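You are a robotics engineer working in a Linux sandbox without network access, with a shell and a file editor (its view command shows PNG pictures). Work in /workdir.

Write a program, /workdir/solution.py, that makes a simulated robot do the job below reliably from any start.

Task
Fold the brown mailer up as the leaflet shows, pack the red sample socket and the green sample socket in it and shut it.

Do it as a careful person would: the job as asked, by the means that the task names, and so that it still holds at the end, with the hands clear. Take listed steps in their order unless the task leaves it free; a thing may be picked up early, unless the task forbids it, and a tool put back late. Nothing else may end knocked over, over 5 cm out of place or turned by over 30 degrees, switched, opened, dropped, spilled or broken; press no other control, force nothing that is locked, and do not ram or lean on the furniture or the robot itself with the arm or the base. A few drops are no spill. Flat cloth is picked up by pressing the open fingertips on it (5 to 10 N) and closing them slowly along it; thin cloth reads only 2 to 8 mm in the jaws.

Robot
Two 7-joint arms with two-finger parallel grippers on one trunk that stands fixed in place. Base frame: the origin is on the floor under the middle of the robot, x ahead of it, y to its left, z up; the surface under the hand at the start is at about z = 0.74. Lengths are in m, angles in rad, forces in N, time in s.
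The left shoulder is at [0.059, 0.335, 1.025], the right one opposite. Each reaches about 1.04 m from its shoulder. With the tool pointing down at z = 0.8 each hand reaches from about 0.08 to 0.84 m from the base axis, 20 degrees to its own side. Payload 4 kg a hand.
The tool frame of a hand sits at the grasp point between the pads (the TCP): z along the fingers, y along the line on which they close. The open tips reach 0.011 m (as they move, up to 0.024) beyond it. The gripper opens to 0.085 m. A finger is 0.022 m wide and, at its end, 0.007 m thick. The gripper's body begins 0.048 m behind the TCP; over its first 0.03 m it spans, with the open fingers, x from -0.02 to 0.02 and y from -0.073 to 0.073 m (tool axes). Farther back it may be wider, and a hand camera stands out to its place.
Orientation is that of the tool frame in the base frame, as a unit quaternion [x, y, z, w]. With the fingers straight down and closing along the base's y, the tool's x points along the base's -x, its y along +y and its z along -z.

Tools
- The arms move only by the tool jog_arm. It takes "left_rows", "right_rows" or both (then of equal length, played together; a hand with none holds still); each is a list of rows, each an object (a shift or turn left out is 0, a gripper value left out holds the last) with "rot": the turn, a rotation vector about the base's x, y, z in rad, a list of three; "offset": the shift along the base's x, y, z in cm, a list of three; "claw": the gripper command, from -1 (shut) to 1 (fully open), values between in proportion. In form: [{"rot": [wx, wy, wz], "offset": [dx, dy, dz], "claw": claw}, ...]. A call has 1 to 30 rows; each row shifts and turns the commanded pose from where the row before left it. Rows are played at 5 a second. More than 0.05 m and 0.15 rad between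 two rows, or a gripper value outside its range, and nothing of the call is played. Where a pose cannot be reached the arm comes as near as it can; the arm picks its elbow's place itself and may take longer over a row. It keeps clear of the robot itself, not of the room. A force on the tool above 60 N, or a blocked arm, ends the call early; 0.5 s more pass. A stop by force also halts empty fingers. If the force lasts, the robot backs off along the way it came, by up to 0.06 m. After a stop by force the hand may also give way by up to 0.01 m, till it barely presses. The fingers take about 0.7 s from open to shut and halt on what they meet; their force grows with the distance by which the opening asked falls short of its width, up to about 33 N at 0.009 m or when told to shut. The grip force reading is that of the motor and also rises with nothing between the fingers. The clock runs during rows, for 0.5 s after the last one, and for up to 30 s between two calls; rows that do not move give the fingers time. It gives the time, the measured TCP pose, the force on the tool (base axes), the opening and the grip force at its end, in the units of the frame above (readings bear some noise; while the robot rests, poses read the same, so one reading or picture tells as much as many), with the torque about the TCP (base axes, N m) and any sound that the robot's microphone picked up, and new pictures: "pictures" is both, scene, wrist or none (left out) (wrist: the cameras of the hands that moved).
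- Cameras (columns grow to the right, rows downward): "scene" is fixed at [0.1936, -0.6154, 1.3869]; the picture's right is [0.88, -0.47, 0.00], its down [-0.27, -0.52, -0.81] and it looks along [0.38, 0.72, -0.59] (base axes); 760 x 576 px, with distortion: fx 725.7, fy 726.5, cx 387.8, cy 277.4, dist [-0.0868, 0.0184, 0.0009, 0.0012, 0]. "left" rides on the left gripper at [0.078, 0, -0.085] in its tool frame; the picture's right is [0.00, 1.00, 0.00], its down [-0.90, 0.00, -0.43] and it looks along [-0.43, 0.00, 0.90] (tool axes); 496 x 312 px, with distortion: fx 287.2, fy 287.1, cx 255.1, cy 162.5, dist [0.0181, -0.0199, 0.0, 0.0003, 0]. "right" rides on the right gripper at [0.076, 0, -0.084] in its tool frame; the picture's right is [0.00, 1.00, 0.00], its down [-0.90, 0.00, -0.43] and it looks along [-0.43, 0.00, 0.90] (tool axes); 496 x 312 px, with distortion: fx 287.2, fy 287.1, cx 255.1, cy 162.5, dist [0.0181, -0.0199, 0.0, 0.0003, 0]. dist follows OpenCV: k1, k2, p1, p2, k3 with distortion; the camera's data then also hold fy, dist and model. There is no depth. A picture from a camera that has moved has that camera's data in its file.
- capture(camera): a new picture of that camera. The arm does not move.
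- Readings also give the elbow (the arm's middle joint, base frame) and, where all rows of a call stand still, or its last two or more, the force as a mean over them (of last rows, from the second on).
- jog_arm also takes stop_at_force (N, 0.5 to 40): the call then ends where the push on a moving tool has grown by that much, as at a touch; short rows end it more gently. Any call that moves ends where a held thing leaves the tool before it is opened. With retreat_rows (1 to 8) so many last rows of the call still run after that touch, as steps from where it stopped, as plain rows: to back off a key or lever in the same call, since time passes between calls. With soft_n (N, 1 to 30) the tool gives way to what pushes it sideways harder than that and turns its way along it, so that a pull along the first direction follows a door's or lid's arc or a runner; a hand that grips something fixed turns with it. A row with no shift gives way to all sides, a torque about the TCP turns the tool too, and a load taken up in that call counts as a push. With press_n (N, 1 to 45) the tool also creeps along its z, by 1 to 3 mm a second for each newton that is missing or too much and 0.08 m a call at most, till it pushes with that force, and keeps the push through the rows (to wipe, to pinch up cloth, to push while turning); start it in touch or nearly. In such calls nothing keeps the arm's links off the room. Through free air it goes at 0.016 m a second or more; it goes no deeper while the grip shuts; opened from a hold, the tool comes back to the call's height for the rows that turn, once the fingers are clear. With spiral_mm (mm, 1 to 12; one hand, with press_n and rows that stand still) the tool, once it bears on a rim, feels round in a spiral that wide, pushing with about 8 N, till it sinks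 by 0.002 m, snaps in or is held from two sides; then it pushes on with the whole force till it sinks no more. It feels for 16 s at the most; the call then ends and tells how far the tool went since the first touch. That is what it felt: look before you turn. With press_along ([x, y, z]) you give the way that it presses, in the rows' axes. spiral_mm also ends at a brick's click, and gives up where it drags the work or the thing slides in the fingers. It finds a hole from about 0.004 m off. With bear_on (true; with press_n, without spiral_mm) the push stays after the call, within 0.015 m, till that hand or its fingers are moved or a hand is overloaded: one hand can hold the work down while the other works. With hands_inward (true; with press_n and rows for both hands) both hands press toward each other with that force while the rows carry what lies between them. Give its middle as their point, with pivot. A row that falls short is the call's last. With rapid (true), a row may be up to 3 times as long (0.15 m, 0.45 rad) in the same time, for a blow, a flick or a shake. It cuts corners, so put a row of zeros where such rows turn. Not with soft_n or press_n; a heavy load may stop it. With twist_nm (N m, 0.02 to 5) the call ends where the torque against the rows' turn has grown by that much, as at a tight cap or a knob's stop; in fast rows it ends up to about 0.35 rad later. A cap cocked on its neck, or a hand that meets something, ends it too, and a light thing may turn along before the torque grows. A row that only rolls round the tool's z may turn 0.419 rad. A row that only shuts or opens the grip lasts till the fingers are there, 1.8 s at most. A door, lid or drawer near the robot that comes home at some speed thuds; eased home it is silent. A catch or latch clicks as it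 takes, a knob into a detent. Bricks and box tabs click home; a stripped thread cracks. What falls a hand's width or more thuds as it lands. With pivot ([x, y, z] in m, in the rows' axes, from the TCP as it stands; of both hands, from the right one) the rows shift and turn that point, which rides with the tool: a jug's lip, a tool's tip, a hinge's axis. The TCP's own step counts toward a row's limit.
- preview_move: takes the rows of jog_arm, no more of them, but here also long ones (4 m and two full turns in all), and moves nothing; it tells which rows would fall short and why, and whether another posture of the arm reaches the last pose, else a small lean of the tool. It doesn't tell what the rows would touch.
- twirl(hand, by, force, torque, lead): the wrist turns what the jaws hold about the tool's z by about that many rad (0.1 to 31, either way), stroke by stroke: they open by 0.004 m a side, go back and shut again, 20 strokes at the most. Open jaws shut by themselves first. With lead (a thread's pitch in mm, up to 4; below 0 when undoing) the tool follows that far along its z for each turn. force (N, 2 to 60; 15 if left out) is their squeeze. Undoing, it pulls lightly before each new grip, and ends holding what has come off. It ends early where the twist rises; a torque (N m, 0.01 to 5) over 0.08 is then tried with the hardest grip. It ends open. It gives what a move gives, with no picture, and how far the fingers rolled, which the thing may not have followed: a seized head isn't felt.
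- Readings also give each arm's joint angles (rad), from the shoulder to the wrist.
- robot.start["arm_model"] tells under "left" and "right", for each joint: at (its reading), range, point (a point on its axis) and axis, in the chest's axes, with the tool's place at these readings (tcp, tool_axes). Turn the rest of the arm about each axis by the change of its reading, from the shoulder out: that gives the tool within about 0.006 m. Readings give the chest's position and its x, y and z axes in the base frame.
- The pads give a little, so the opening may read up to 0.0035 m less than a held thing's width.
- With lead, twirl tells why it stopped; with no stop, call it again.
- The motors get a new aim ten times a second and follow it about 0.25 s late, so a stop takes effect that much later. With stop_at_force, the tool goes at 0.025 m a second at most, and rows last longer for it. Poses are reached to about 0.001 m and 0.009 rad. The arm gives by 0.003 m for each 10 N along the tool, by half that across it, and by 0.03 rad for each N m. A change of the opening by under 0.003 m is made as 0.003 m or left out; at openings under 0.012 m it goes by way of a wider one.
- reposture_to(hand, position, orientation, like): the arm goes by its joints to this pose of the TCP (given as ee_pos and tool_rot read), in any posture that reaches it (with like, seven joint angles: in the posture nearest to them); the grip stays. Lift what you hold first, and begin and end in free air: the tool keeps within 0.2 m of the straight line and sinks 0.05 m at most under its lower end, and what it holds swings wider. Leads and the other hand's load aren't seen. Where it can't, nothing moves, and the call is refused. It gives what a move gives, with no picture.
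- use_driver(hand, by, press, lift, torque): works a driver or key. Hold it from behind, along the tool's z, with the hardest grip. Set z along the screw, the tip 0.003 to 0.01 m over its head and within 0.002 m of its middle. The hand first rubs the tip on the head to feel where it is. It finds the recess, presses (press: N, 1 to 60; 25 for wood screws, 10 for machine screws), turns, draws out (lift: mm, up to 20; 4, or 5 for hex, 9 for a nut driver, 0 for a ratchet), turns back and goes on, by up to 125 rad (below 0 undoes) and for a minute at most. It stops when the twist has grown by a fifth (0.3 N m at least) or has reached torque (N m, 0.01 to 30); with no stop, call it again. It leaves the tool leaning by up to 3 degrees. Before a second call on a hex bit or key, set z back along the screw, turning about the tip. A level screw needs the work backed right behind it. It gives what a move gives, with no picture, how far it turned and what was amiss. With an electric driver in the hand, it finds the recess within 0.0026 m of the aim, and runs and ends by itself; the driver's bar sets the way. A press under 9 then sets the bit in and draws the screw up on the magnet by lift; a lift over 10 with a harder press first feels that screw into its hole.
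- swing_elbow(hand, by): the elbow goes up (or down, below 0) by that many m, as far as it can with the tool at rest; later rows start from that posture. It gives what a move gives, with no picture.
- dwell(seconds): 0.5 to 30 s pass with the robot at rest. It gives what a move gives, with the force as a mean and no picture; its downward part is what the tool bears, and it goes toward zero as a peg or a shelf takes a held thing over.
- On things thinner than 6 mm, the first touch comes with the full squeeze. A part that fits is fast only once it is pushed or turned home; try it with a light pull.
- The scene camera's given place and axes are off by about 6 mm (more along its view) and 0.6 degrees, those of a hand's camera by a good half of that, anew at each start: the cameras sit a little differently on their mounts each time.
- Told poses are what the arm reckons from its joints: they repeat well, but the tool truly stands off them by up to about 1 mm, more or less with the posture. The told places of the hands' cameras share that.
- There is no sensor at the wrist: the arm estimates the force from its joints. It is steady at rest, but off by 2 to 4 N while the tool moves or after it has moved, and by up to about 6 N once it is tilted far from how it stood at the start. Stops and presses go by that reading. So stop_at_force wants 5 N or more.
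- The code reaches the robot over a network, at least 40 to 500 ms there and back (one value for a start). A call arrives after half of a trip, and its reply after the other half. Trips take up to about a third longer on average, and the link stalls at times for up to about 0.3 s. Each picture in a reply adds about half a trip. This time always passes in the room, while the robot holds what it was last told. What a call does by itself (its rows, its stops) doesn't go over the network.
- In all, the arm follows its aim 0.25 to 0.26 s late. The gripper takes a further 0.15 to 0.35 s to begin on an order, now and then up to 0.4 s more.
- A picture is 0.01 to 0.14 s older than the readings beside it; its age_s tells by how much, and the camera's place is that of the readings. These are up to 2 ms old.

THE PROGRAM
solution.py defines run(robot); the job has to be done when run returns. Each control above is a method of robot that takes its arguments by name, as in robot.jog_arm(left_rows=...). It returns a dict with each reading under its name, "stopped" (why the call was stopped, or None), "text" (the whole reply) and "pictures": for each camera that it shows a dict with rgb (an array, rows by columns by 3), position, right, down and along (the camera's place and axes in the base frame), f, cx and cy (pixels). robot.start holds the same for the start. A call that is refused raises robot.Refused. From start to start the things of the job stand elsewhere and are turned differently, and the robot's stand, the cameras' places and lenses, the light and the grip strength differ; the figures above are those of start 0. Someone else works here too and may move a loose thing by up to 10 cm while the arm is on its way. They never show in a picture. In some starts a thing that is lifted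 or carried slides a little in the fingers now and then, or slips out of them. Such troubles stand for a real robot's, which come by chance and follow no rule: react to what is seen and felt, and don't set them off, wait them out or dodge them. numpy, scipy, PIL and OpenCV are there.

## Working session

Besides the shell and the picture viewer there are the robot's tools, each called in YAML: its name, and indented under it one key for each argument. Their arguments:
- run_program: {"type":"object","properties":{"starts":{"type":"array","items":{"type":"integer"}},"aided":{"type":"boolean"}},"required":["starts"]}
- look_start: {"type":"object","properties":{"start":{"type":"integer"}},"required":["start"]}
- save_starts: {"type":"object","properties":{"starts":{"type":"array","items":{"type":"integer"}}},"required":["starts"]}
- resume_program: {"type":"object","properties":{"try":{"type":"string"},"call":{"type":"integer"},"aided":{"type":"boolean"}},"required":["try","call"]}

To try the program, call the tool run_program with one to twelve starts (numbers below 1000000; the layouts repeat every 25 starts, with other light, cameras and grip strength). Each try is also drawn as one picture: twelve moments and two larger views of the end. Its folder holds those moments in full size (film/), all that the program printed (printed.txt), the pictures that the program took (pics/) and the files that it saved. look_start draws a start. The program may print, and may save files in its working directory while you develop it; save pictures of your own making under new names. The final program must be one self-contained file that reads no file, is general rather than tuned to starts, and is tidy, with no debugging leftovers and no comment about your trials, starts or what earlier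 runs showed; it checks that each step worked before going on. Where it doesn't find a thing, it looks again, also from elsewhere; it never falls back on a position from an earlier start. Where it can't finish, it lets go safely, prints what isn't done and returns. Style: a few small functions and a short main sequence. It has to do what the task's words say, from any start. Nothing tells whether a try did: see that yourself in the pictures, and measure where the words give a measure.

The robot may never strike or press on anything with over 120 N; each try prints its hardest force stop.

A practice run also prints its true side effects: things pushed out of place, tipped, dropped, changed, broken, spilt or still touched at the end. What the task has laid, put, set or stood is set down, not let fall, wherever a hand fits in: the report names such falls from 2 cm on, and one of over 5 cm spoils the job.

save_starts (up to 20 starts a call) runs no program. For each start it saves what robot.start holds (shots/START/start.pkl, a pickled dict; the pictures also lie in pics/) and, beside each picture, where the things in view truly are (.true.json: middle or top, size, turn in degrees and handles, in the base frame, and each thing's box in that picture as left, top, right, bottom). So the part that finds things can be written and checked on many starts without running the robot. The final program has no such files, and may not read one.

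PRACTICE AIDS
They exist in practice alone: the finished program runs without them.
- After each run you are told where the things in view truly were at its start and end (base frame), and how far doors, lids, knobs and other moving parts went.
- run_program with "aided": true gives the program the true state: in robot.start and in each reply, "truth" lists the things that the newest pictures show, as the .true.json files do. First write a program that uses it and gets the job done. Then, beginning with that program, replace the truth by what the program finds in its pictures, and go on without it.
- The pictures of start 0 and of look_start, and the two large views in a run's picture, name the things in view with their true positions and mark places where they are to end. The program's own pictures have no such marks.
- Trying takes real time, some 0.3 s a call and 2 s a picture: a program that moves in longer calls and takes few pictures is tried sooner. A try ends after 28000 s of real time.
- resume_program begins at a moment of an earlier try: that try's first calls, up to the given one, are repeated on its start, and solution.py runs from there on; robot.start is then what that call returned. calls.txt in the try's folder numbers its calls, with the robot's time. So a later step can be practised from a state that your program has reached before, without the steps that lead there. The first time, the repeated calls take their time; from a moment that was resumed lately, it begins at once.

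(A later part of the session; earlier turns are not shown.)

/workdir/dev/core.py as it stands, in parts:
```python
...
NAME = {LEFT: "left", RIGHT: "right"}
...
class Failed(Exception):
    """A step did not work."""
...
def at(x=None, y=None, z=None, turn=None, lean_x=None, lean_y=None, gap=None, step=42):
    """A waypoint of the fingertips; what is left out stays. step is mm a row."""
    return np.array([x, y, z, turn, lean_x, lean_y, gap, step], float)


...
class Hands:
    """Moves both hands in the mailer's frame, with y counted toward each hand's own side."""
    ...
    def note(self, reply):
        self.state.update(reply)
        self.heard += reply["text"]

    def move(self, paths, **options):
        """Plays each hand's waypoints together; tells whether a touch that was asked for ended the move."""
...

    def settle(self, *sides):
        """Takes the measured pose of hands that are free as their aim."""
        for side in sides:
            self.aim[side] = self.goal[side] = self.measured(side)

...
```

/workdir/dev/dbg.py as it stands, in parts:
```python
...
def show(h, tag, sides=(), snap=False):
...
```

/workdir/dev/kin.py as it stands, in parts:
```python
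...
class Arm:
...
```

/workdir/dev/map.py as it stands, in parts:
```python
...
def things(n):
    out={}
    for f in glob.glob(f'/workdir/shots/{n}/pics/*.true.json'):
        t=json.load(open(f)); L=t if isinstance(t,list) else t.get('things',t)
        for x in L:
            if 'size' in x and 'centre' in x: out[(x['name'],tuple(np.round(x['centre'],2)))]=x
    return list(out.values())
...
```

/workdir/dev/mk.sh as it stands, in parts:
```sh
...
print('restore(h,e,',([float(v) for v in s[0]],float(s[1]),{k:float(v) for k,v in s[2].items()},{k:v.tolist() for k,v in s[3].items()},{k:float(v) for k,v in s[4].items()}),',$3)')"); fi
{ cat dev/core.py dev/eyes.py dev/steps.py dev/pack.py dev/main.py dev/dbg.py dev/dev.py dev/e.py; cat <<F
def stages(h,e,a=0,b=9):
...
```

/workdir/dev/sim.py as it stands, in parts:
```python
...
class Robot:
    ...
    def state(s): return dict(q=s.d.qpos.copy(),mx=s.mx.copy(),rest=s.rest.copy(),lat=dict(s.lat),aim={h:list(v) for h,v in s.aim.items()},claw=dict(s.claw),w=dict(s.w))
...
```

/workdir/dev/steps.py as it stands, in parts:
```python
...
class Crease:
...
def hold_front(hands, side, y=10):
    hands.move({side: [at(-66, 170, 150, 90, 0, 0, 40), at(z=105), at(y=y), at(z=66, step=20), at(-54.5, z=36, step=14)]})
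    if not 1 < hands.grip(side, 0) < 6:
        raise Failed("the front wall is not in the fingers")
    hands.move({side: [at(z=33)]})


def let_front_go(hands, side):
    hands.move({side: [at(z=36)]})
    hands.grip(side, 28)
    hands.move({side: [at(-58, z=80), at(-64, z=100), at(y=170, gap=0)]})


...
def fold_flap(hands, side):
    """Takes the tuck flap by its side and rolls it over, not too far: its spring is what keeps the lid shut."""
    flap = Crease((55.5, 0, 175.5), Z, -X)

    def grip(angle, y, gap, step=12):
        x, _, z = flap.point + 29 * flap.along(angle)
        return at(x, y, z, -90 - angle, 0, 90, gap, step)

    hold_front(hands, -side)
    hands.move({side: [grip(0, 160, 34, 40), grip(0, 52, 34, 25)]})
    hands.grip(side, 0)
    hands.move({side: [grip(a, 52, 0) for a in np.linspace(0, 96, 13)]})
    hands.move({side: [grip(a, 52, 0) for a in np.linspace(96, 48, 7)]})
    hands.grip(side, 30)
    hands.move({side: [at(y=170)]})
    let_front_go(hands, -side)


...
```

```bash
cd /workdir; cat dev/dbg.py dev/dev.py dev/e.py dev/kin.py dev/sum.sh dev/seg.sh
```

```text
# ---- development only ----
import pickle
np.set_printoptions(suppress=True, precision=1, linewidth=200)
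LOG = open('log.txt', 'w'); KEEP = []; FILM = []; NCALL = [0]; VIEW = [(200, 30)]
def say(*a): print(*a, file=LOG, flush=True)
def truth(h, name):
    for t in h.state.get('truth', []):
        if t['name'] == name: return t
def true_frame(h):
    t = truth(h, 'brown mailer')
    if t: h.origin[:2] = np.array(t['centre'][:2]) * 1000; h.yaw = (t['yaw'] + 180) % 180 - 90
def short(n): return n.replace('left ', 'L').replace('right ', 'R').replace(' wall', '').replace('lid wing','wing').replace('front ear','fe').replace('back ear','be').replace('tuck ','').replace(' ', '')
def show(h, tag, sides=(), snap=False):
    t = f"#{NCALL[0]} {tag} t={h.state['clock']:.0f}"
    for s in sides:
        t += f" {NAME[s][0]}({','.join('%.0f' % v for v in h.tip(s)[:3])}) F({','.join('%.0f' % v for v in h.force(s))})"
        if 'sim' not in globals(): t += ' j%.0f,%.0f,%.0f' % tuple(np.degrees(h.state[NAME[s] + '_joint angles'])[[2, 5, 6]])
        if abs(h.opening(s) - h.gap[s]) > 2: t += f" o{h.opening(s):.1f}"
    for x in sorted(h.state.get('truth', []), key=lambda x: x['name']):
        n = x['name']
        if n == 'brown mailer':
            d = spin(-h.yaw).apply(np.array(x['centre']) * 1000 - h.origin)
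            t += f" M({d[0]:.0f},{d[1]:.0f},{d[2]:.0f}|{(x['yaw'] + 180 - h.yaw) % 180 - 90:.0f},{x['tilt']})"
        elif n.startswith('brown mailer') and 'now' in x and abs(x['now'] - LAST.get(n, 0)) > 1.9:
            t += f" {short(n[13:])}={x['now']:.0f}"; LAST[n] = x['now']
    extra = [l for l in h.state['text'].split('\n') if l and not l.startswith(('clock', 'stops so far', 'left_', 'right_', 'chest', 'left joints', 'right joints'))]
    t += ' ' + ' | '.join(extra)[:200]
    if 'sim' in globals():
        t += ' ' + h.robot.contacts()
        if snap: FILM.append(h.robot.draw(*VIEW[0])); cv2.putText(FILM[-1], tag, (4, 16), 0, .5, (0, 0, 255), 1)
    say(t)
LAST = {}
_move, _wait, _note = Hands.move, Hands.wait, Hands.note
def note(h, reply):
    NCALL[0] += 1; _note(h, reply)

def move(h, paths, **k):
    import sys; f = sys._getframe(1)
    try: return _move(h, paths, **k)
    finally: show(h, f'{f.f_code.co_name[5:13]}', paths, True)
def wait(h, s): _wait(h, s); show(h, 'wait')
Hands.move, Hands.wait, Hands.note = move, wait, note


# ---- development only (perception logging) ----
ANG = {}; DATA = []; SHOTS = []
TN = {'front': 'front wall', 'back': 'back wall', 'lid': 'lid', 'flap': 'tuck flap'}
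for sd in NAME:
    for k, n in (('front ear', 'front ear'), ('back ear', 'back ear'), ('wing', 'lid wing'), ('outer', 'outer wall'), ('top', 'wall top'), ('inner', 'inner wall')): TN[k, sd] = NAME[sd] + ' ' + n
class Spy:
    def __init__(s, robot): s.r = robot; s.start = robot.start; s.Refused = robot.Refused
    def __getattr__(s, k): return getattr(s.r, k)
    def capture(s, camera):
        out = s.r.capture(camera=camera); NCALL[0] += 1; s.last = out
        for t in out.get('truth', []):
            if t['name'].startswith('brown mailer ') and 'now' in t: ANG[t['name'][13:]] = t['now']
            if 'sample socket' in t['name'] or t['name'] == 'brown mailer': ANG[t['name']] = t
        return out
_view, _survey, _check, _sight, _still, _find, _fm = Eyes.view, Eyes.survey, Eyes.check, Eyes.sight, Eyes.still_there, Eyes.find_socket, Eyes.find_mailer
def view(e, side):
    v = _view(e, side); h = e.hands
    SHOTS.append((side, h.tip(side)[3], h.robot.last['pictures'][NAME[side]], h.measured(side), h.opening(side))); return v
def survey(e):
    ANG.clear(); return _survey(e)
def keep(e, tag, n, **k):
    h = e.hands; m = ANG.get('brown mailer')
    o, yaw = (np.array(m['centre']) * 1000, (m['yaw'] + 180) % 180 - 90) if m else (h.origin.copy(), h.yaw)
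    DATA.append(dict(tag=tag, call=NCALL[0], views=SHOTS[-n:], angles=dict(ANG), origin=o, yaw=yaw, state=(h.origin.copy(), h.yaw, dict(e.angles), dict(e.mounts), dict(h.heading)), **k))
    return o, yaw, m
def tell(e, tag, n, exp={}):
    h = e.hands; o, yaw, m = keep(e, tag, n, expected=exp); t = ''
    for k, a in e.angles.items():
        tr = ANG.get(TN[k])
        if k in exp and (len(exp) < 4 or abs(a - exp[k]) > 5) or tr is not None and abs(tr - a) > 7: t += f" {short(TN[k])}={a:.0f}/{'?' if tr is None else round(tr)}"
    t += ' [%.0f,%.0f,%.0f]' % (e.angles['front'], e.angles['back'], e.angles['lid'])
    mis = Fit(Mailer(), e.views[:4], card, e.mounts).misfit(np.r_[h.origin[:2], h.yaw, list(e.angles.values())])
    say(f"LOOK #{NCALL[0]} {tag} ({h.origin[0]:.0f},{h.origin[1]:.0f},{h.yaw:.0f})" + (' e(%.0f,%.0f,%.1f)' % (*(h.origin - o)[:2], h.yaw - yaw) if m else '') + (f' mis{mis:.3f}' if mis > .004 else '') + t)
    say('  truth', ' '.join(f'{short(k)}={v:.0f}' for k, v in sorted(ANG.items()) if not isinstance(v, dict) and abs(v) > 3))
def check(e, exp):
    ok = _check(e, exp); tell(e, STEP[0] + ('' if ok else ' NOT'), 4, exp); return ok
def find_mailer(e):
    _fm(e); tell(e, 'flat', 8); say('  mounts', e.mounts)
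def serr(c, w):
    t = ANG.get(c + ' sample socket')
    if w is None or not t: return f'{w}'
    a = t['yaw'] + 90; d = spin(-a).apply(np.r_[w[:2] - np.array(t['centre'][:2]) * 1000, 0]) - [6.5, 0, 0]
    return f"({w[0]:.0f},{w[1]:.0f}) e({d[0]:.1f},{d[1]:.1f}" + (f",{(w[2] - a + 180) % 360 - 180:.0f})" if abs(w[2]) < 600 else ')') + (f" tilt{t['tilt']}" if t['tilt'] else '')
def sight(e, side, c):
    ANG.pop(c + ' sample socket', None); w = _sight(e, side, c); keep(e, 'socket ' + c, 1); say(f'SIGHT #{NCALL[0]}', c, 'z%.0f' % e.hands.tip(side)[2], serr(c, w)); return w
def still(e, side, c, w):
    ok = _still(e, side, c, w); keep(e, 'between ' + c, 1, socket=w)
    say('SIGHT still', ok, '%.2f' % Fit(Socket(), [View(side, SHOTS[-1][2], *SHOTS[-1][3], SHOTS[-1][4])], tint(c), e.mounts).misfit(w), serr(c, w)); return ok
def find(e, c):
    n = len(SHOTS); w = _find(e, c)
    if len(SHOTS) > n: keep(e, 'scan ' + c, len(SHOTS) - n)
    say('  find', c, len(SHOTS) - n, serr(c, w)); return w
Eyes.view, Eyes.survey, Eyes.check, Eyes.sight, Eyes.still_there, Eyes.find_socket, Eyes.find_mailer = view, survey, check, sight, still, find, find_mailer
STEP = ['']
def named(f):
    def g(*a, **k):
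        STEP[0] = f.__name__.replace('fold_', '').replace('_side', '').replace('_wall', '') + (' ' + a[2] if f.__name__ == 'pack_socket' else ' ' + 'RL'[a[1] > 0])
        try: return f(*a, **k)
        except Failed as x: say('STOPPED', STEP[0], x); raise
    return g
for n in 'drag_flat fold_front_wall raise_back_wall crease_back_wall slide_box fold_ears raise_side_wall lock_side_wall pack_socket fold_flap fold_wing shut_lid'.split(): globals()[n] = named(globals()[n])
_grip = Hands.grip
def grip(h, side, gap):
    o = _grip(h, side, gap); show(h, 'grip%.0f' % gap, [side]); return o
Hands.grip = grip
def restore(h, e, st, call):
    h.origin, h.yaw, e.angles, e.mounts, h.heading = np.array(st[0]), st[1], st[2], {k: np.array(v) for k, v in st[3].items()}, st[4]; NCALL[0] = call
_ready = Hands.ready
def ready(h):
    j = {s: np.degrees(h.state[NAME[s] + '_joint angles']).round().astype(int).tolist() for s in NAME}; n = NCALL[0]; _ready(h)
    say('NOTE reposture' if NCALL[0] > n else '  joints', j[1], j[-1])
Hands.ready = ready
def snap(h, *cams):
    if 'sim' in globals(): return
    for c in cams: h.robot.capture(camera=c)
    say('   ', ' '.join(f'{short(k)}={v:.0f}' for k, v in sorted(ANG.items()) if not isinstance(v, dict) and abs(v) > 3)); ANG.clear()
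def tr(h, *names):
    say('    ', [(short(t['name'][13:]), t['now']) for t in h.state['truth'] if 'now' in t and short(t['name'][13:]) in names])
def fine(*names):
    global show
    old = show
    def show(h, *a, **k): old(h, *a, **k); tr(h, *names)
def exp(h, e, sides=(LEFT, RIGHT)):
    fine('back','front','Lwalltop','Linner')
    for side in sides:
        upright = ["front", "back"] + [(name, side) for name in ("outer", "top", "inner", "front ear", "back ear")]
        h.heard = ""; h.ready(); lock_side_wall(h, side, e.angles); e.check(dict.fromkeys(upright, 88))
def exp2(h, e, side=LEFT):
    fine('back','front','Lwalltop','Linner')
    h.heard = ""; h.ready()
    hold_front(h, -side, 52)
    lean_lid_back(h, side, e.angles)
    h.move({side: [at(y=200, z=175), at(-15, turn=-180, lean_y=25)]})
    roll_side_wall(h, side, e.angles)
    h.move({side: [finger(1, *row, 8) for row in ((97, 44, 30, 58), (97, 40, 28, 44), (97, 35, 19, 37), (97, 24, 7, 34), (97, 17, 0, 33))]})
    h.move({side: [finger(1, *row, 8) for row in ((96, 18, 0, 26), (96, 20, 0, 19), (95, 21, 0, 13), (93, 20, 0, 3))] + [at(), at()]})
    h.move({side: [at(z=15, step=5), at(z=14, gap=15), at(z=8, step=1.5), at(), at()]})
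    h.grip(side, 28)
    h.move({side: [at(z=45, step=10), at(z=110)]})
    seat_side_wall(h, side, 62)
def exp3(h, e, sides=(LEFT, RIGHT)):
    fine('back','front','lid','Lwalltop','Linner','Rwalltop')
    for side in sides:
        upright = ["front", "back"] + [(name, side) for name in ("outer", "top", "inner", "front ear", "back ear")]
        h.heard = ""; h.ready(); lock_side_wall(h, side, e.angles); e.check(dict.fromkeys(upright, 88))
def exp4(h, e):
    find_things(h, e)
    fine('front','Lfe')
    side = farther_hand(h, -134, 25)
    for harder in (0, 5, 10):
        h.ready(); fold_front_wall(h, side, e.angles["front"], harder); e.check({"front": 86})
def mo(h, s): say('      moment', np.array(h.state[NAME[s] + '_moment']).round(2).tolist(), 'tip', h.tip(s), 'open', h.opening(s))
def exp5(h, e):
    p0 = h.place
    for side, force in ((RIGHT, 30), (LEFT, 15)):
        h.place = p0; h.ready()
        hold(h, side, 0, 0, 0, 0, 0, OPEN, force); mo(h, side)
        for d in (-6, -12, -18):
            h.place = p0 + [0, 0, d]; h.move({side: [at(0, 0, turn=0, step=8)]}); mo(h, side)
        for d in (-10, -20):
            h.place = p0 + [0, d, -18]; h.move({side: [at(0, 0, turn=0, step=8)]}); mo(h, side)
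        h.move({side: LIFT_OFF}); e.check({}); p0 = h.place
"""Arm kinematics from arm_model; margin of a tool pose over the elbow's circle."""
import numpy as np,pickle
from scipy.spatial.transform import Rotation as Rot
S=pickle.load(open('/workdir/shots/0/start.pkl','rb')); AM=S['arm_model']; CH=np.array(S['chest position'])
def rod(a,t):
    K=np.array([[0,-a[2],a[1]],[a[2],0,-a[0]],[-a[1],a[0],0]]); return np.eye(3)+np.sin(t)*K+(1-np.cos(t))*K@K
class Arm:
    def __init__(s,h):
        m=AM[h]; s.at=np.array(m['at']); s.rng=np.array(m['range']); s.pt=np.array(m['point'])+CH; s.ax=np.array(m['axis']); s.ax/=np.linalg.norm(s.ax,axis=1,keepdims=True)
        s.tcp=np.array(m['tcp'])+CH; s.T=np.array(m['tool_axes']).T
    def fk(s,q):
        R=np.eye(3); t=np.zeros(3); pts=[]; axs=[]
        for i in range(7):
            pts.append(R@s.pt[i]+t); axs.append(R@s.ax[i]); Q=rod(axs[-1],q[i]-s.at[i]); R=Q@R; t=Q@(t-pts[-1])+pts[-1]
        return R@s.tcp+t,R@s.T,np.array(pts),np.array(axs)
    def ik(s,p,R,q,n=40):
        q=q.copy(); mid=s.rng.mean(1); half=(s.rng[:,1]-s.rng[:,0])/2
        for _ in range(n):
            t,T,pts,axs=s.fk(q); e=np.r_[p-t,.3*Rot.from_matrix(R@T.T).as_rotvec()]
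            J=np.r_[np.cross(axs,t-pts).T,.3*axs.T]; Ji=J.T@np.linalg.inv(J@J.T+1e-4*np.eye(6))
            u=(q-mid)/half; g=-.15*u**9-.02*(q-s.at)*[1,1,1,0,0,0,0]
            q=np.clip(q+np.clip(Ji@e+(np.eye(7)-np.linalg.pinv(J)@J)@g,-.3,.3),*s.rng.T)
        return q,np.linalg.norm(e),pts
#!/bin/bash
# summary of all starts of a run: sum.sh [run] [pattern]
n=$(ls -d /workdir/runs/* | tail -1 | sed 's/.*runs\///; s/_.*//'); n=${1:-$n}
for d in /workdir/runs/${n}_*; do echo "== $(basename $d)"; grep -E "${2:-^(LOOK|STOPPED|FAILED|DONE|SIGHT|NOTE)|out of reach|stopped|heard}" $d/log.txt | sed 's/approached as far as the arm can//; s/^LOOK //' | cut -c1-${3:-200}; done
#!/bin/bash
# seg.sh RUN_startS FROM TO [width]: log lines of calls FROM..TO
awk -v a=$2 -v b=$3 '/^#[0-9]+/{n=substr($1,2)+0} /^LOOK #/{n=substr($2,2)+0} n>=a && n<=b' /workdir/runs/$1/log.txt | grep -v '^  ' | sed 's/ t=[0-9]*//; s/ M(-\?[0-2],-\?[0-2],[12]|-\?[01],0)//; s/the force on the tool passed its limit at//; s/(the readings are.*//; s/(the held thing.*//' | cut -c1-${4:-170}
```

```bash
cd /workdir; for s in 197 188 194 198 176 177 180 185; do echo == $s; grep -E "^#[0-9]+ flap|LOOK.*flap|STOPPED" runs/048_start$s/log.txt | sed 's/ t=[0-9]*//' | cut -c1-150; done; grep -il "leant" runs/04[6-9]*/*.txt runs/05*/*.txt; ls runs/048_start197
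```

```text
== 197
#286 flap r(55,52,205) F(-2,-1,2) j-83,20,96 M(1,-0,1|-1,0) 
#288 flap r(30,54,174) F(-4,-2,0) j-89,23,156 o3.2 M(3,-2,1|-1,0) flap=92 the right upper arm leant on something, up to 65 N | hardest press of base, 
STOPPED flap R stopped in row 25 (right hand): the arm was blocked (upper arm on something outside); the commanded pose is now the measured one
LOOK #300 flap R (456,37,-12) e(1,-0,0.3) mis0.006 flap=48/49 [90,91,0]
LOOK #351 shut_lid R (457,36,-11) e(1,-1,0.6) lid=92/? flap=88/? [90,92,92]
== 188
#275 flap l(56,53,205) F(-2,-1,0) j-79,49,105 M(1,-0,1|-0,0) 
#277 flap l(26,52,172) F(-3,1,2) j-98,50,176 o3.2 M(1,-0,1|-0,0) flap=96 
#278 flap l(35,52,195) F(-1,-0,-1) j-89,47,139 o2.9 M(1,-0,1|-0,0) flap=49 
#280 flap l(34,168,195) F(-2,-3,0) j-90,64,141 M(1,-0,1|-0,0) 
LOOK #289 flap L (486,-20,-7) e(0,0,-0.3) flap=52/48 [90,91,-2]
LOOK #341 shut_lid R (489,-20,-7) e(1,0,-0.3) lid=90/? flap=88/? [90,92,90]
== 194
#286 flap r(55,51,204) F(5,0,-3) j-62,47,131 M(0,0,1|-0,0) 
#288 flap r(27,51,172) F(5,-4,-1) j-92,41,175 o3.2 M(1,-1,2|-0,0) lid=1 flap=95 the right upper arm leant on something, up to 21 N
#289 flap r(34,52,195) F(5,-4,-2) j-85,39,142 o2.9 M(1,-1,2|-0,0) flap=49 the right upper arm leant on something, up to 14 N
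#291 flap r(34,171,196) F(6,-2,-0) j-86,56,142 M(1,-1,2|-0,0) 
LOOK #300 flap R (441,18,6) e(0,-1,-0.1) flap=49/48 [91,90,-1]
LOOK #351 shut_lid R (444,18,6) e(1,-1,0.1) lid=89/? flap=88/? [90,91,89]
== 198
#274 flap l(55,51,205) F(2,-1,5) j-91,27,83 M(0,-1,1|-0,0) 
#276 flap l(27,51,172) F(-1,-7,5) j-103,34,153 o3.2 M(1,-1,1|1,0) flap=96 
#277 flap l(34,51,195) F(1,-5,2) j-95,27,117 o2.9 M(1,0,1|1,0) flap=48 
#279 flap l(34,170,194) F(1,-4,5) j-98,43,121 M(1,0,2|1,0) 
LOOK #288 flap L (494,-76,3) e(-0,0,-0.2) flap=49/48 [91,91,-2]
LOOK #340 shut_lid R (496,-76,3) e(0,0,0.1) lid=91/? flap=87/? [90,92,91]
== 176
#273 flap r(55,52,205) F(-6,-1,1) j-31,63,176 M(-0,-1,1|-0,0) 
#275 flap r(27,51,173) F(-7,-3,1) j-80,12,176 o3.2 M(1,-1,2|-0,0) flap=96 
#276 flap r(34,51,195) F(-7,-3,-0) j-81,11,142 o2.8 M(1,-1,2|-0,0) flap=48 
#278 flap r(34,171,195) F(-6,-1,0) j-81,32,141 M(1,-1,1|-0,0) 
LOOK #287 flap R (422,28,-7) e(1,-0,0.1) flap=49/48 [90,91,-1]
LOOK #338 shut_lid R (423,27,-8) e(1,-0,0.1) lid=90/? flap=87/? [90,92,90]
== 177
#280 flap r(55,52,204) F(-4,7,1) j-59,36,156 M(1,-0,1|-0,0) 
#282 flap r(27,51,173) F(-6,4,3) j-83,19,176 o3.2 M(1,-0,1|-0,0) flap=96 
#283 flap r(35,52,195) F(-4,7,0) j-82,18,140 o2.9 M(1,-0,2|-0,0) flap=49 
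#285 flap r(34,170,195) F(-4,6,1) j-83,38,139 M(1,-0,2|-0,0) 
LOOK #294 flap R (444,9,-6) e(0,0,0.5) flap=49/48 [90,90,-2]
LOOK #345 shut_lid R (445,10,-6) e(1,-0,-0.3) lid=90/? flap=88/? [90,92,90]
== 180
#282 flap r(54,52,204) F(-1,1,1) j-50,47,157 M(-2,-1,1|-0,0) 
#284 flap r(26,51,172) F(-2,-2,2) j-85,24,176 o3.2 M(-0,-1,1|-1,0) flap=96 
#285 flap r(35,52,195) F(-1,-4,-0) j-84,23,137 o2.8 M(-0,-2,2|-1,0) flap=49 
#287 flap r(33,171,195) F(-1,-1,0) j-84,42,140 M(-0,-2,1|-1,0) 
LOOK #296 flap R (420,37,-0) e(1,0,-0.5) flap=50/48 [90,90,-2]
LOOK #347 shut_lid R (420,36,-0) e(1,-0,-0.4) lid=88/? flap=90/? [90,92,88]
== 185
#261 flap l(55,51,205) F(2,-3,4) j-83,24,101 M(1,-1,1|-0,0) 
#263 flap l(27,52,172) F(0,-7,6) j-94,28,163 o3.3 M(1,-1,1|1,0) flap=96 
#264 flap l(35,52,195) F(1,-7,6) j-89,23,131 o2.7 M(2,-0,1|1,0) flap=49 
#266 flap l(34,171,195) F(1,-4,5) j-89,39,133 M(2,-0,2|1,0) 
LOOK #275 flap L (471,-85,1) e(0,1,-0.2) flap=51/48 [90,90,-2]
LOOK #329 shut_lid R (469,-84,1) e(0,1,-0.0) lid=89/? flap=88/? [89,92,89]
runs/048_start194/log.txt
runs/048_start197/log.txt
calls.txt
data.pkl
film
film.png
log.txt
pics
printed.txt
solution.py
```

```bash
cd /workdir; python3 -c "
import sys; sys.path.insert(0,'dev')
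from kin import *
np.set_printoptions(suppress=True,precision=3,linewidth=200)
for h in ('left','right'):
    a=Arm(h); print(np.degrees(a.rng).round()); print(a.pt); print(a.ax)
"; cat dev/map.py
```

```text
[[-175.  175.]
 [-126.  126.]
 [-175.  175.]
 [   2.  145.]
 [-175.  175.]
 [-117.  117.]
 [-175.  175.]]
[[0.06  0.33  0.896]
 [0.059 0.335 1.025]
 [0.134 0.35  1.221]
 [0.207 0.352 1.418]
 [0.393 0.274 1.365]
 [0.489 0.238 1.337]
 [0.489 0.238 1.169]]
[[ 0.     0.    -1.   ]
 [-0.106  0.994  0.   ]
 [ 0.358  0.038  0.933]
 [ 0.311  0.937 -0.158]
 [ 0.902 -0.344 -0.263]
 [ 0.356  0.934  0.   ]
 [ 0.     0.    -1.   ]]
[[-175.  175.]
 [-126.  126.]
 [-175.  175.]
 [   2.  145.]
 [-175.  175.]
 [-117.  117.]
 [-175.  175.]]
[[ 0.06  -0.33   0.896]
 [ 0.059 -0.335  1.025]
 [ 0.128 -0.346  1.223]
 [ 0.194 -0.346  1.423]
 [ 0.352 -0.214  1.392]
 [ 0.435 -0.15   1.375]
 [ 0.435 -0.149  1.207]]
[[ 0.     0.     1.   ]
 [ 0.066  0.998  0.   ]
 [-0.329  0.022 -0.944]
 [-0.572  0.791  0.217]
 [-0.779 -0.607  0.16 ]
 [-0.615  0.789  0.   ]
 [-0.001 -0.001  1.   ]]
import json,glob,numpy as np,cv2,pickle
def things(n):
    out={}
    for f in glob.glob(f'/workdir/shots/{n}/pics/*.true.json'):
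        t=json.load(open(f)); L=t if isinstance(t,list) else t.get('things',t)
        for x in L:
            if 'size' in x and 'centre' in x: out[(x['name'],tuple(np.round(x['centre'],2)))]=x
    return list(out.values())
if __name__=='__main__':
  ims=[]; S=0.26
  for n in range(25):
    im=np.full((230,330,3),255,np.uint8)
    P=lambda p:np.int32(np.c_[165-np.array(p)[:,1]*S,228-np.array(p)[:,0]*S+20])
    for x in things(n):
        c=np.array(x['centre'][:2])*1000; a=np.radians(x['yaw']); u=np.array([np.cos(a),np.sin(a)]); v=np.array([-u[1],u[0]]); s=np.array(x['size'])*500
        col={'red sample socket':(0,0,255),'green sample socket':(0,160,0),'brown mailer':(40,90,160)}.get(x['name'],(120,120,120) if x['foot_top_z'][1]>0.78 else (210,210,210))
        cv2.fillPoly(im,[P([c+i*s[0]*u+j*s[1]*v for i,j in((1,1),(1,-1),(-1,-1),(-1,1))])],col)
        if x['name']=='brown mailer':
            for r in([(-55,-237),(55,-237),(55,237),(-55,237)],[(-123,-140),(220,-140),(290,-77),(290,77),(220,140),(-123,140)]):
                cv2.polylines(im,[P([c+a_*v+b_*u for a_,b_ in r])],True,col,1)
    for s in(1,-1): cv2.circle(im,tuple(P([(59,335*s)])[0].tolist()),3,(0,0,0),-1)
    cv2.putText(im,str(n),(3,16),0,.6,(0,0,0),2); cv2.rectangle(im,(0,0),(329,229),(0,0,0),1); ims.append(im)
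  cv2.imwrite('/workdir/v/a.png',np.vstack([np.hstack(ims[i:i+5]) for i in range(0,25,5)]))
```

```bash
cd /workdir; ls runs/048_start197/film; cat runs/048_start197/printed.txt | head -20; python3 - <<'E'
import sys; sys.path.insert(0,'dev')
from map import things
import numpy as np
for n in (0,3,19,22,13):
    print('==',n)
    for x in things(n):
        if 'mailer ' in x['name']: continue
        print('  ',x['name'],np.round(np.array(x['centre'])*1000),np.round(np.array(x['size'])*1000),x.get('foot_top_z'))
E
```

```text
00_0s.png
01_35s.png
02_74s.png
03_104s.png
04_147s.png
05_189s.png
06_266s.png
07_336s.png
08_419s.png
09_518s.png
10_716s.png
11_808s.png
A step broke off: stopped in row 25 (right hand): the arm was blocked (upper arm on something outside); the commanded pose is now the measured one
== 0
   brown mailer [390.  28. 741.] [186. 108.   3.] [0.74, 0.743]
   red sample socket [523. 255. 768.] [50. 64. 56.] [0.74, 0.796]
   green sample socket [ 615. -220.  768.] [50. 64. 56.] [0.74, 0.796]
   yellow plug [444. 392. 746.] [13. 13. 50.] [0.74, 0.753]
   green plug [392. 392. 746.] [13. 13. 50.] [0.74, 0.753]
== 3
   brown mailer [367. 206. 741.] [186. 108.   3.] [0.74, 0.743]
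   red sample socket [581. 404. 768.] [50. 64. 56.] [0.74, 0.796]
   green sample socket [469. -99. 768.] [50. 64. 56.] [0.74, 0.796]
   yellow plug [394. 492. 746.] [13. 13. 50.] [0.74, 0.753]
   green plug [342. 492. 746.] [13. 13. 50.] [0.74, 0.753]
== 19
   brown mailer [415.  22. 741.] [186. 108.   3.] [0.74, 0.743]
   red sample socket [652. 168. 768.] [50. 64. 56.] [0.74, 0.796]
   green sample socket [ 539. -296.  768.] [50. 64. 56.] [0.74, 0.796]
   caged glass [ 513. -395.  794.] [144.  78. 108.] [0.74, 0.848]
   thumb nut [ 363. -375.  747.] [25. 24. 14.] [0.74, 0.754]
== 22
   brown mailer [336.  31. 741.] [186. 108.   3.] [0.74, 0.743]
   red sample socket [576. 287. 768.] [50. 64. 56.] [0.74, 0.796]
   green sample socket [ 570. -228.  768.] [50. 64. 56.] [0.74, 0.796]
   yellow plug [394. 392. 746.] [13. 13. 50.] [0.74, 0.753]
   green plug [342. 392. 746.] [13. 13. 50.] [0.74, 0.753]
   caged glass [ 413. -345.  794.] [144.  78. 108.] [0.74, 0.848]
== 13
   brown mailer [484. -17. 741.] [186. 108.   3.] [0.74, 0.743]
   red sample socket [670. 194. 768.] [50. 64. 56.] [0.74, 0.796]
   green sample socket [ 592. -279.  768.] [50. 64. 56.] [0.74, 0.796]
   yellow plug [494. 342. 746.] [13. 13. 50.] [0.74, 0.753]
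   green plug [442. 342. 746.] [13. 13. 50.] [0.74, 0.753]
```

View /workdir/runs/048_start197/film.png

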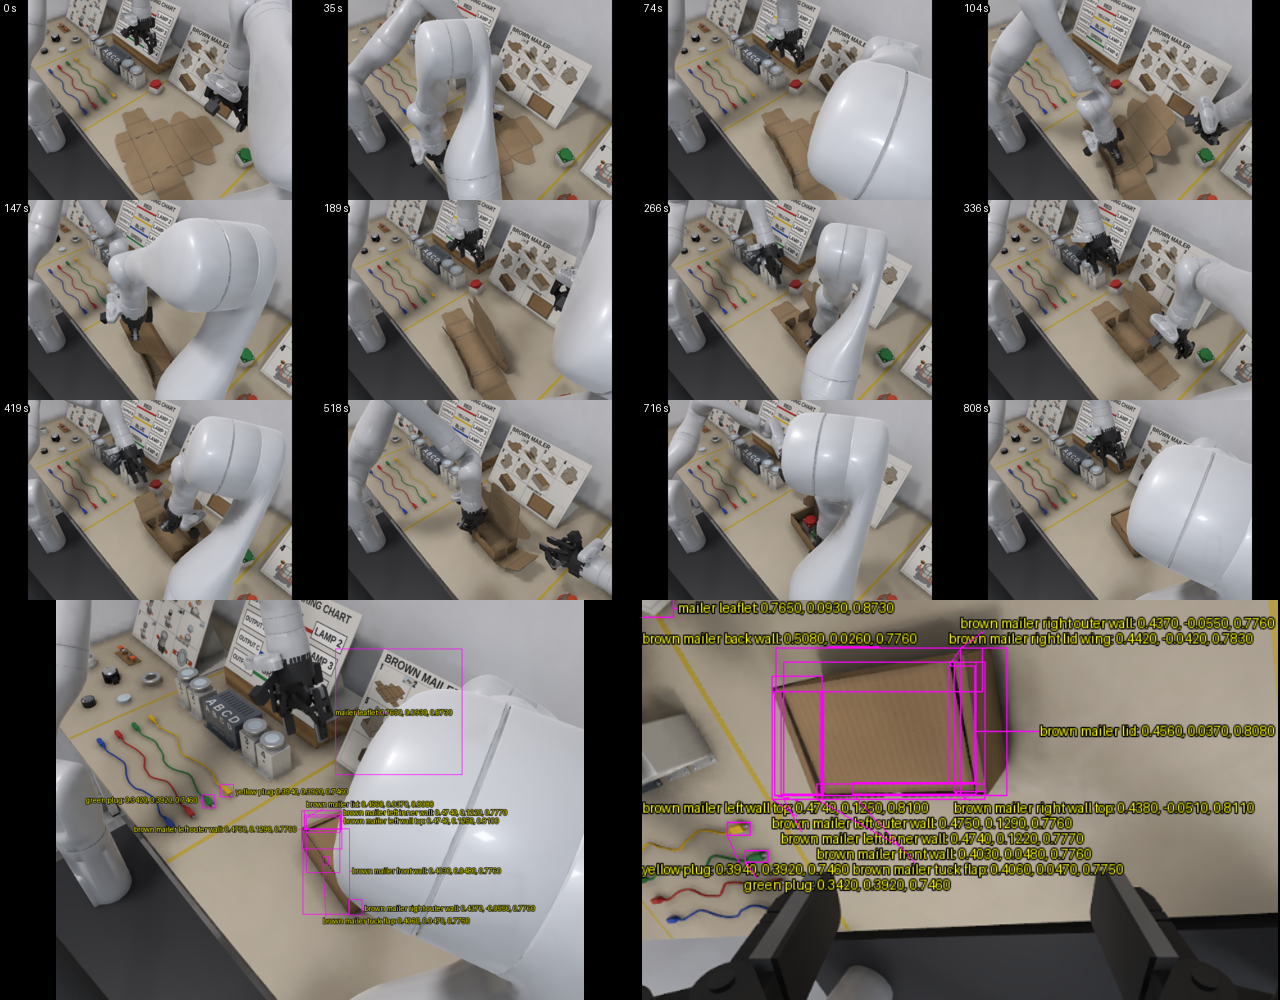

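```bash
cd /workdir; python3 - <<'E'
import re
p='dev/steps.py'; s=open(p).read()
s=s.replace('''    hands.move({side: [at(-66, 170, 150, 90, 0, 0, 40), at(z=105), at(y=y), at(z=66, step=20), at(-54.5, z=36, step=14)]})
    if not 1 < hands.grip(side, 0) < 6:
        raise Failed("the front wall is not in the fingers")
    hands.move({side: [at(z=33)]})''','''    hands.move({side: [at(-62, 170, 150, 90, 0, 0, 30), at(z=105), at(y=y), at(z=66, step=20), at(-57, z=36, step=14)]})
    if not 1 < hands.grip(side, 0) < 6:
        raise Failed("the front wall is not in the fingers")
    hands.move({side: [at(-54.5, z=33)]})''')
s=s.replace('''        return at(x, y, z, -90 - angle, 0, 90, gap, step)

    hold_front(hands, -side)
    hands.move({side: [grip(0, 160, 34, 40), grip(0, 52, 34, 25)]})
''','''        return at(x, y, z, 90 - angle, 0, 90, gap, step)

    hold_front(hands, -side)
    hands.move({side: [at(55, 150, 270, 90, 0, 60, 34)]})
    hands.raise_elbow(side)
    hands.move({side: [at(y=105, lean_y=90), grip(0, 105, 34, 25), grip(0, 52, 34, 25)]})
    hands.raise_elbow(side)
''')
s=s.replace('''    hands.grip(side, 30)
    hands.move({side: [at(y=170)]})
    let_front_go(hands, -side)''','''    hands.grip(side, 30)
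    hands.move({side: [at(y=110), at(y=150, z=260, lean_y=60)]})
    let_front_go(hands, -side)''')
open(p,'w').write(s)
p='dev/core.py'; s=open(p).read()
s=s.replace('''    def settle(self, *sides):''','''    def raise_elbow(self, side):
        """Swings an elbow that has sunk back up, to keep the arm off the table."""
        sunk = 1.25 - self.state[NAME[side] + "_elbow"][2]
        if sunk > 0.05:
            self.note(self.robot.swing_elbow(hand=NAME[side], by=sunk))

    def settle(self, *sides):''')
open(p,'w').write(s)
p='dev/dbg.py'; s=open(p).read()
s=s.replace("""[[2, 5, 6]])
""","""[[2, 5, 6]]) + ' e%.0f' % (100 * h.state[NAME[s] + '_elbow'][2])
""")
open(p,'w').write(s)
E
cat >> dev/dev.py <<'E'
_re = Hands.raise_elbow
def raise_elbow(h, side):
    n = NCALL[0]; _re(h, side)
    if NCALL[0] > n: show(h, 'ELBOW', [side])
Hands.raise_elbow = raise_elbow
E
dev/seg.sh 048_start197 225 300 150
```

```text
#225 grip28 l(-55,52,37) F(-1,-2,-0) j-4,33,-127 
#226 ront_go l(-63,170,100) F(1,-1,0) j-5,39,-111 
#227  l(-10,150,250) F(-1,-2,1) j-24,62,-10 r(-9,151,250) F(0,-1,-0) j-87,59,106 
#230  l(-10,151,249) F(-1,-1,0) j-70,61,141 r(-10,151,250) F(-1,-2,2) j-40,54,-30 
LOOK #232 lock R (431,28,-4) e(0,-0,0.5) [90,90,-1]
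#233  l(100,230,251) F(-1,-1,0) j-54,80,136 r(98,231,249) F(-1,-2,-0) j-72,83,112 
#236 dle_sock l(118,268,199) F(-0,-0,1) j-52,74,140 
SIGHT #237 red z199 (571,286) e(-1.3,-0.5,-180)
#238 dle_sock l(119,268,125) F(1,-0,-1) j-45,54,123 
SIGHT #239 red z125 (572,286) e(-2.2,0.0,-179)
#240 dle_sock l(119,269,73) F(-1,-1,0) j-41,47,119 
SIGHT #241 red z73 (573,286) e(-2.9,0.1,-179)
#242 dle_sock l(120,269,30) F(-2,-2,-0) j-37,42,115 
SIGHT still True 0.04 (573,286) e(-2.9,0.1,-179)
#244 grip36 l(121,269,26) F(-2,-2,-0) j-37,42,115 o50.0 
#245  l(121,269,127) F(0,-1,-1) j-45,55,124 o50.0 
#246  l(-5,215,127) F(-1,-2,-2) j-48,45,112 o50.0 
#247  l(-0,35,112) F(0,-1,0) j-48,50,108 o50.0 
#248  l(-0,36,54) F(-1,-2,-0) j-42,43,102 o50.0 
#249 socket l(-0,36,29) F(-1,-2,0) j-39,40,99 o50.0 stopped in row 9 (left hand): the force on the tool changed by as much as was asked; the commanded
#250 grip60 l(-0,36,31) F(-1,-2,-0) j-39,40,99 
#251 socket l(-1,36,125) F(1,-0,-0) j-49,52,109 
#252  l(-9,150,250) F(-0,-3,0) j-72,61,139 r(-10,150,250) F(-1,-1,1) j-87,58,105 
#255  l(-10,150,250) F(-0,-1,2) j-27,62,-10 r(-10,150,250) F(-2,1,0) j-39,54,-30 
LOOK #257 pack_socket red (431,28,-5) e(1,-0,0.4) [90,91,-2]
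#258  l(100,230,250) F(-1,-2,-0) j-58,81,134 r(101,229,249) F(-1,-0,1) j-72,83,111 
#261 dle_sock r(157,248,200) F(-1,1,-0) j-67,81,116 
SIGHT #262 green z200 (570,-235) e(0.3,3.1,174)
#263 dle_sock r(160,252,125) F(1,-1,1) j-39,73,25 
SIGHT #264 green z125 (569,-235) e(0.6,1.3,0)
#265 dle_sock r(157,251,72) F(-0,-2,1) j-38,65,27 
SIGHT #266 green z72 (569,-236) e(1.0,1.4,-0)
#267 dle_sock r(158,251,30) F(1,1,1) j-37,61,25 
SIGHT still True 0.03 (569,-236) e(1.0,1.4,-0)
#269 grip36 r(158,252,26) F(1,1,2) j-37,61,25 o50.0 
#270  r(157,252,128) F(-0,-1,-0) j-40,73,30 o50.0 
#271  r(-5,214,127) F(-0,-0,0) j-44,60,13 o50.0 
#272  r(0,36,112) F(-1,-1,-0) j-63,65,85 o50.0 
#273  r(-0,36,54) F(-0,-0,-0) j-59,60,80 o50.0 
#274 socket r(-0,36,29) F(-3,-1,4) j-56,57,78 o50.0 stopped in row 9 (right hand): the force on the tool changed by as much as was asked; the commande
#275 grip60 r(-0,35,31) F(-2,-1,2) j-56,57,78 
#276 socket r(-1,37,125) F(-1,1,0) j-63,66,87 
#277  l(-10,150,250) F(1,-2,1) j-74,62,137 r(-10,150,250) F(0,-1,-1) j-92,61,100 
#280  l(-10,150,251) F(-1,-1,0) j-28,62,-10 r(-10,149,250) F(-1,-1,0) j-44,54,-33 
LOOK #282 pack_socket green (431,27,-4) e(1,0,0.6) [90,91,-2]
#283 front l(-52,8,42) F(-0,-1,12) j-8,36,-136 o42.4 
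#284 grip0 l(-54,9,41) F(-2,1,15) j-8,37,-136 o3.2 
#285 front l(-53,9,41) F(-3,1,18) j-8,37,-136 o3.2 
#286 flap r(55,52,205) F(-2,-1,2) j-83,20,96 
#287 grip0 r(55,52,205) F(-2,-2,2) j-83,20,96 o2.8 
#288 flap r(30,54,174) F(-4,-2,0) j-89,23,156 o3.2 M(3,-2,1|-1,0) flap=92 the right upper arm leant on something, up to 65 N | hardest press of base, 
STOPPED flap R stopped in row 25 (right hand): the arm was blocked (upper arm on something outside); the commanded pose is now the measured one
#289 grip19 l(-53,8,40) F(-1,-1,1) j-8,36,-135 M(9,-3,2|-1,0) lid=4 flap=88 hardest press of base, trunk or arm so far: 64 N
#290 grip19 r(29,54,175) F(-4,-1,4) j-89,24,156 M(10,-2,1|-1,0) flap=75 hardest press of base, trunk or arm so far: 64 N
#291 off l(-55,9,149) F(-0,-2,0) j-9,53,-132 M(23,12,1|-8,0) lid=8 flap=66 hardest press of base, trunk or arm so far: 64 N
#292 off r(29,164,176) F(-2,-2,2) j-94,43,161 M(23,12,1|-8,0) lid=1 flap=49 hardest press of base, trunk or arm so far: 64 N
#293  r(29,164,340) F(-3,-1,0) j-109,38,146 M(23,12,1|-8,0) hardest press of base, trunk or arm so far: 64 N
NOTE reposture [36, 25, -9, 102, 5, 53, -132] [-67, 117, -94, 114, 40, 43, 161]
#295  l(-9,150,251) F(-1,-0,-0) j-26,62,-10 r(-10,150,250) F(0,1,0) j-49,53,140 M(23,12,1|-8,0) hardest press of base, trunk or arm so far: 64 N
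#298  l(-10,150,251) F(-0,-2,1) j-71,61,140 r(-10,150,250) F(-1,-0,2) j-16,55,-23 M(23,12,1|-8,0) hardest press of base, trunk or arm so far: 64 N
LOOK #300 flap R (456,37,-12) e(1,-0,0.3) mis0.006 flap=48/49 [90,91,0]
```

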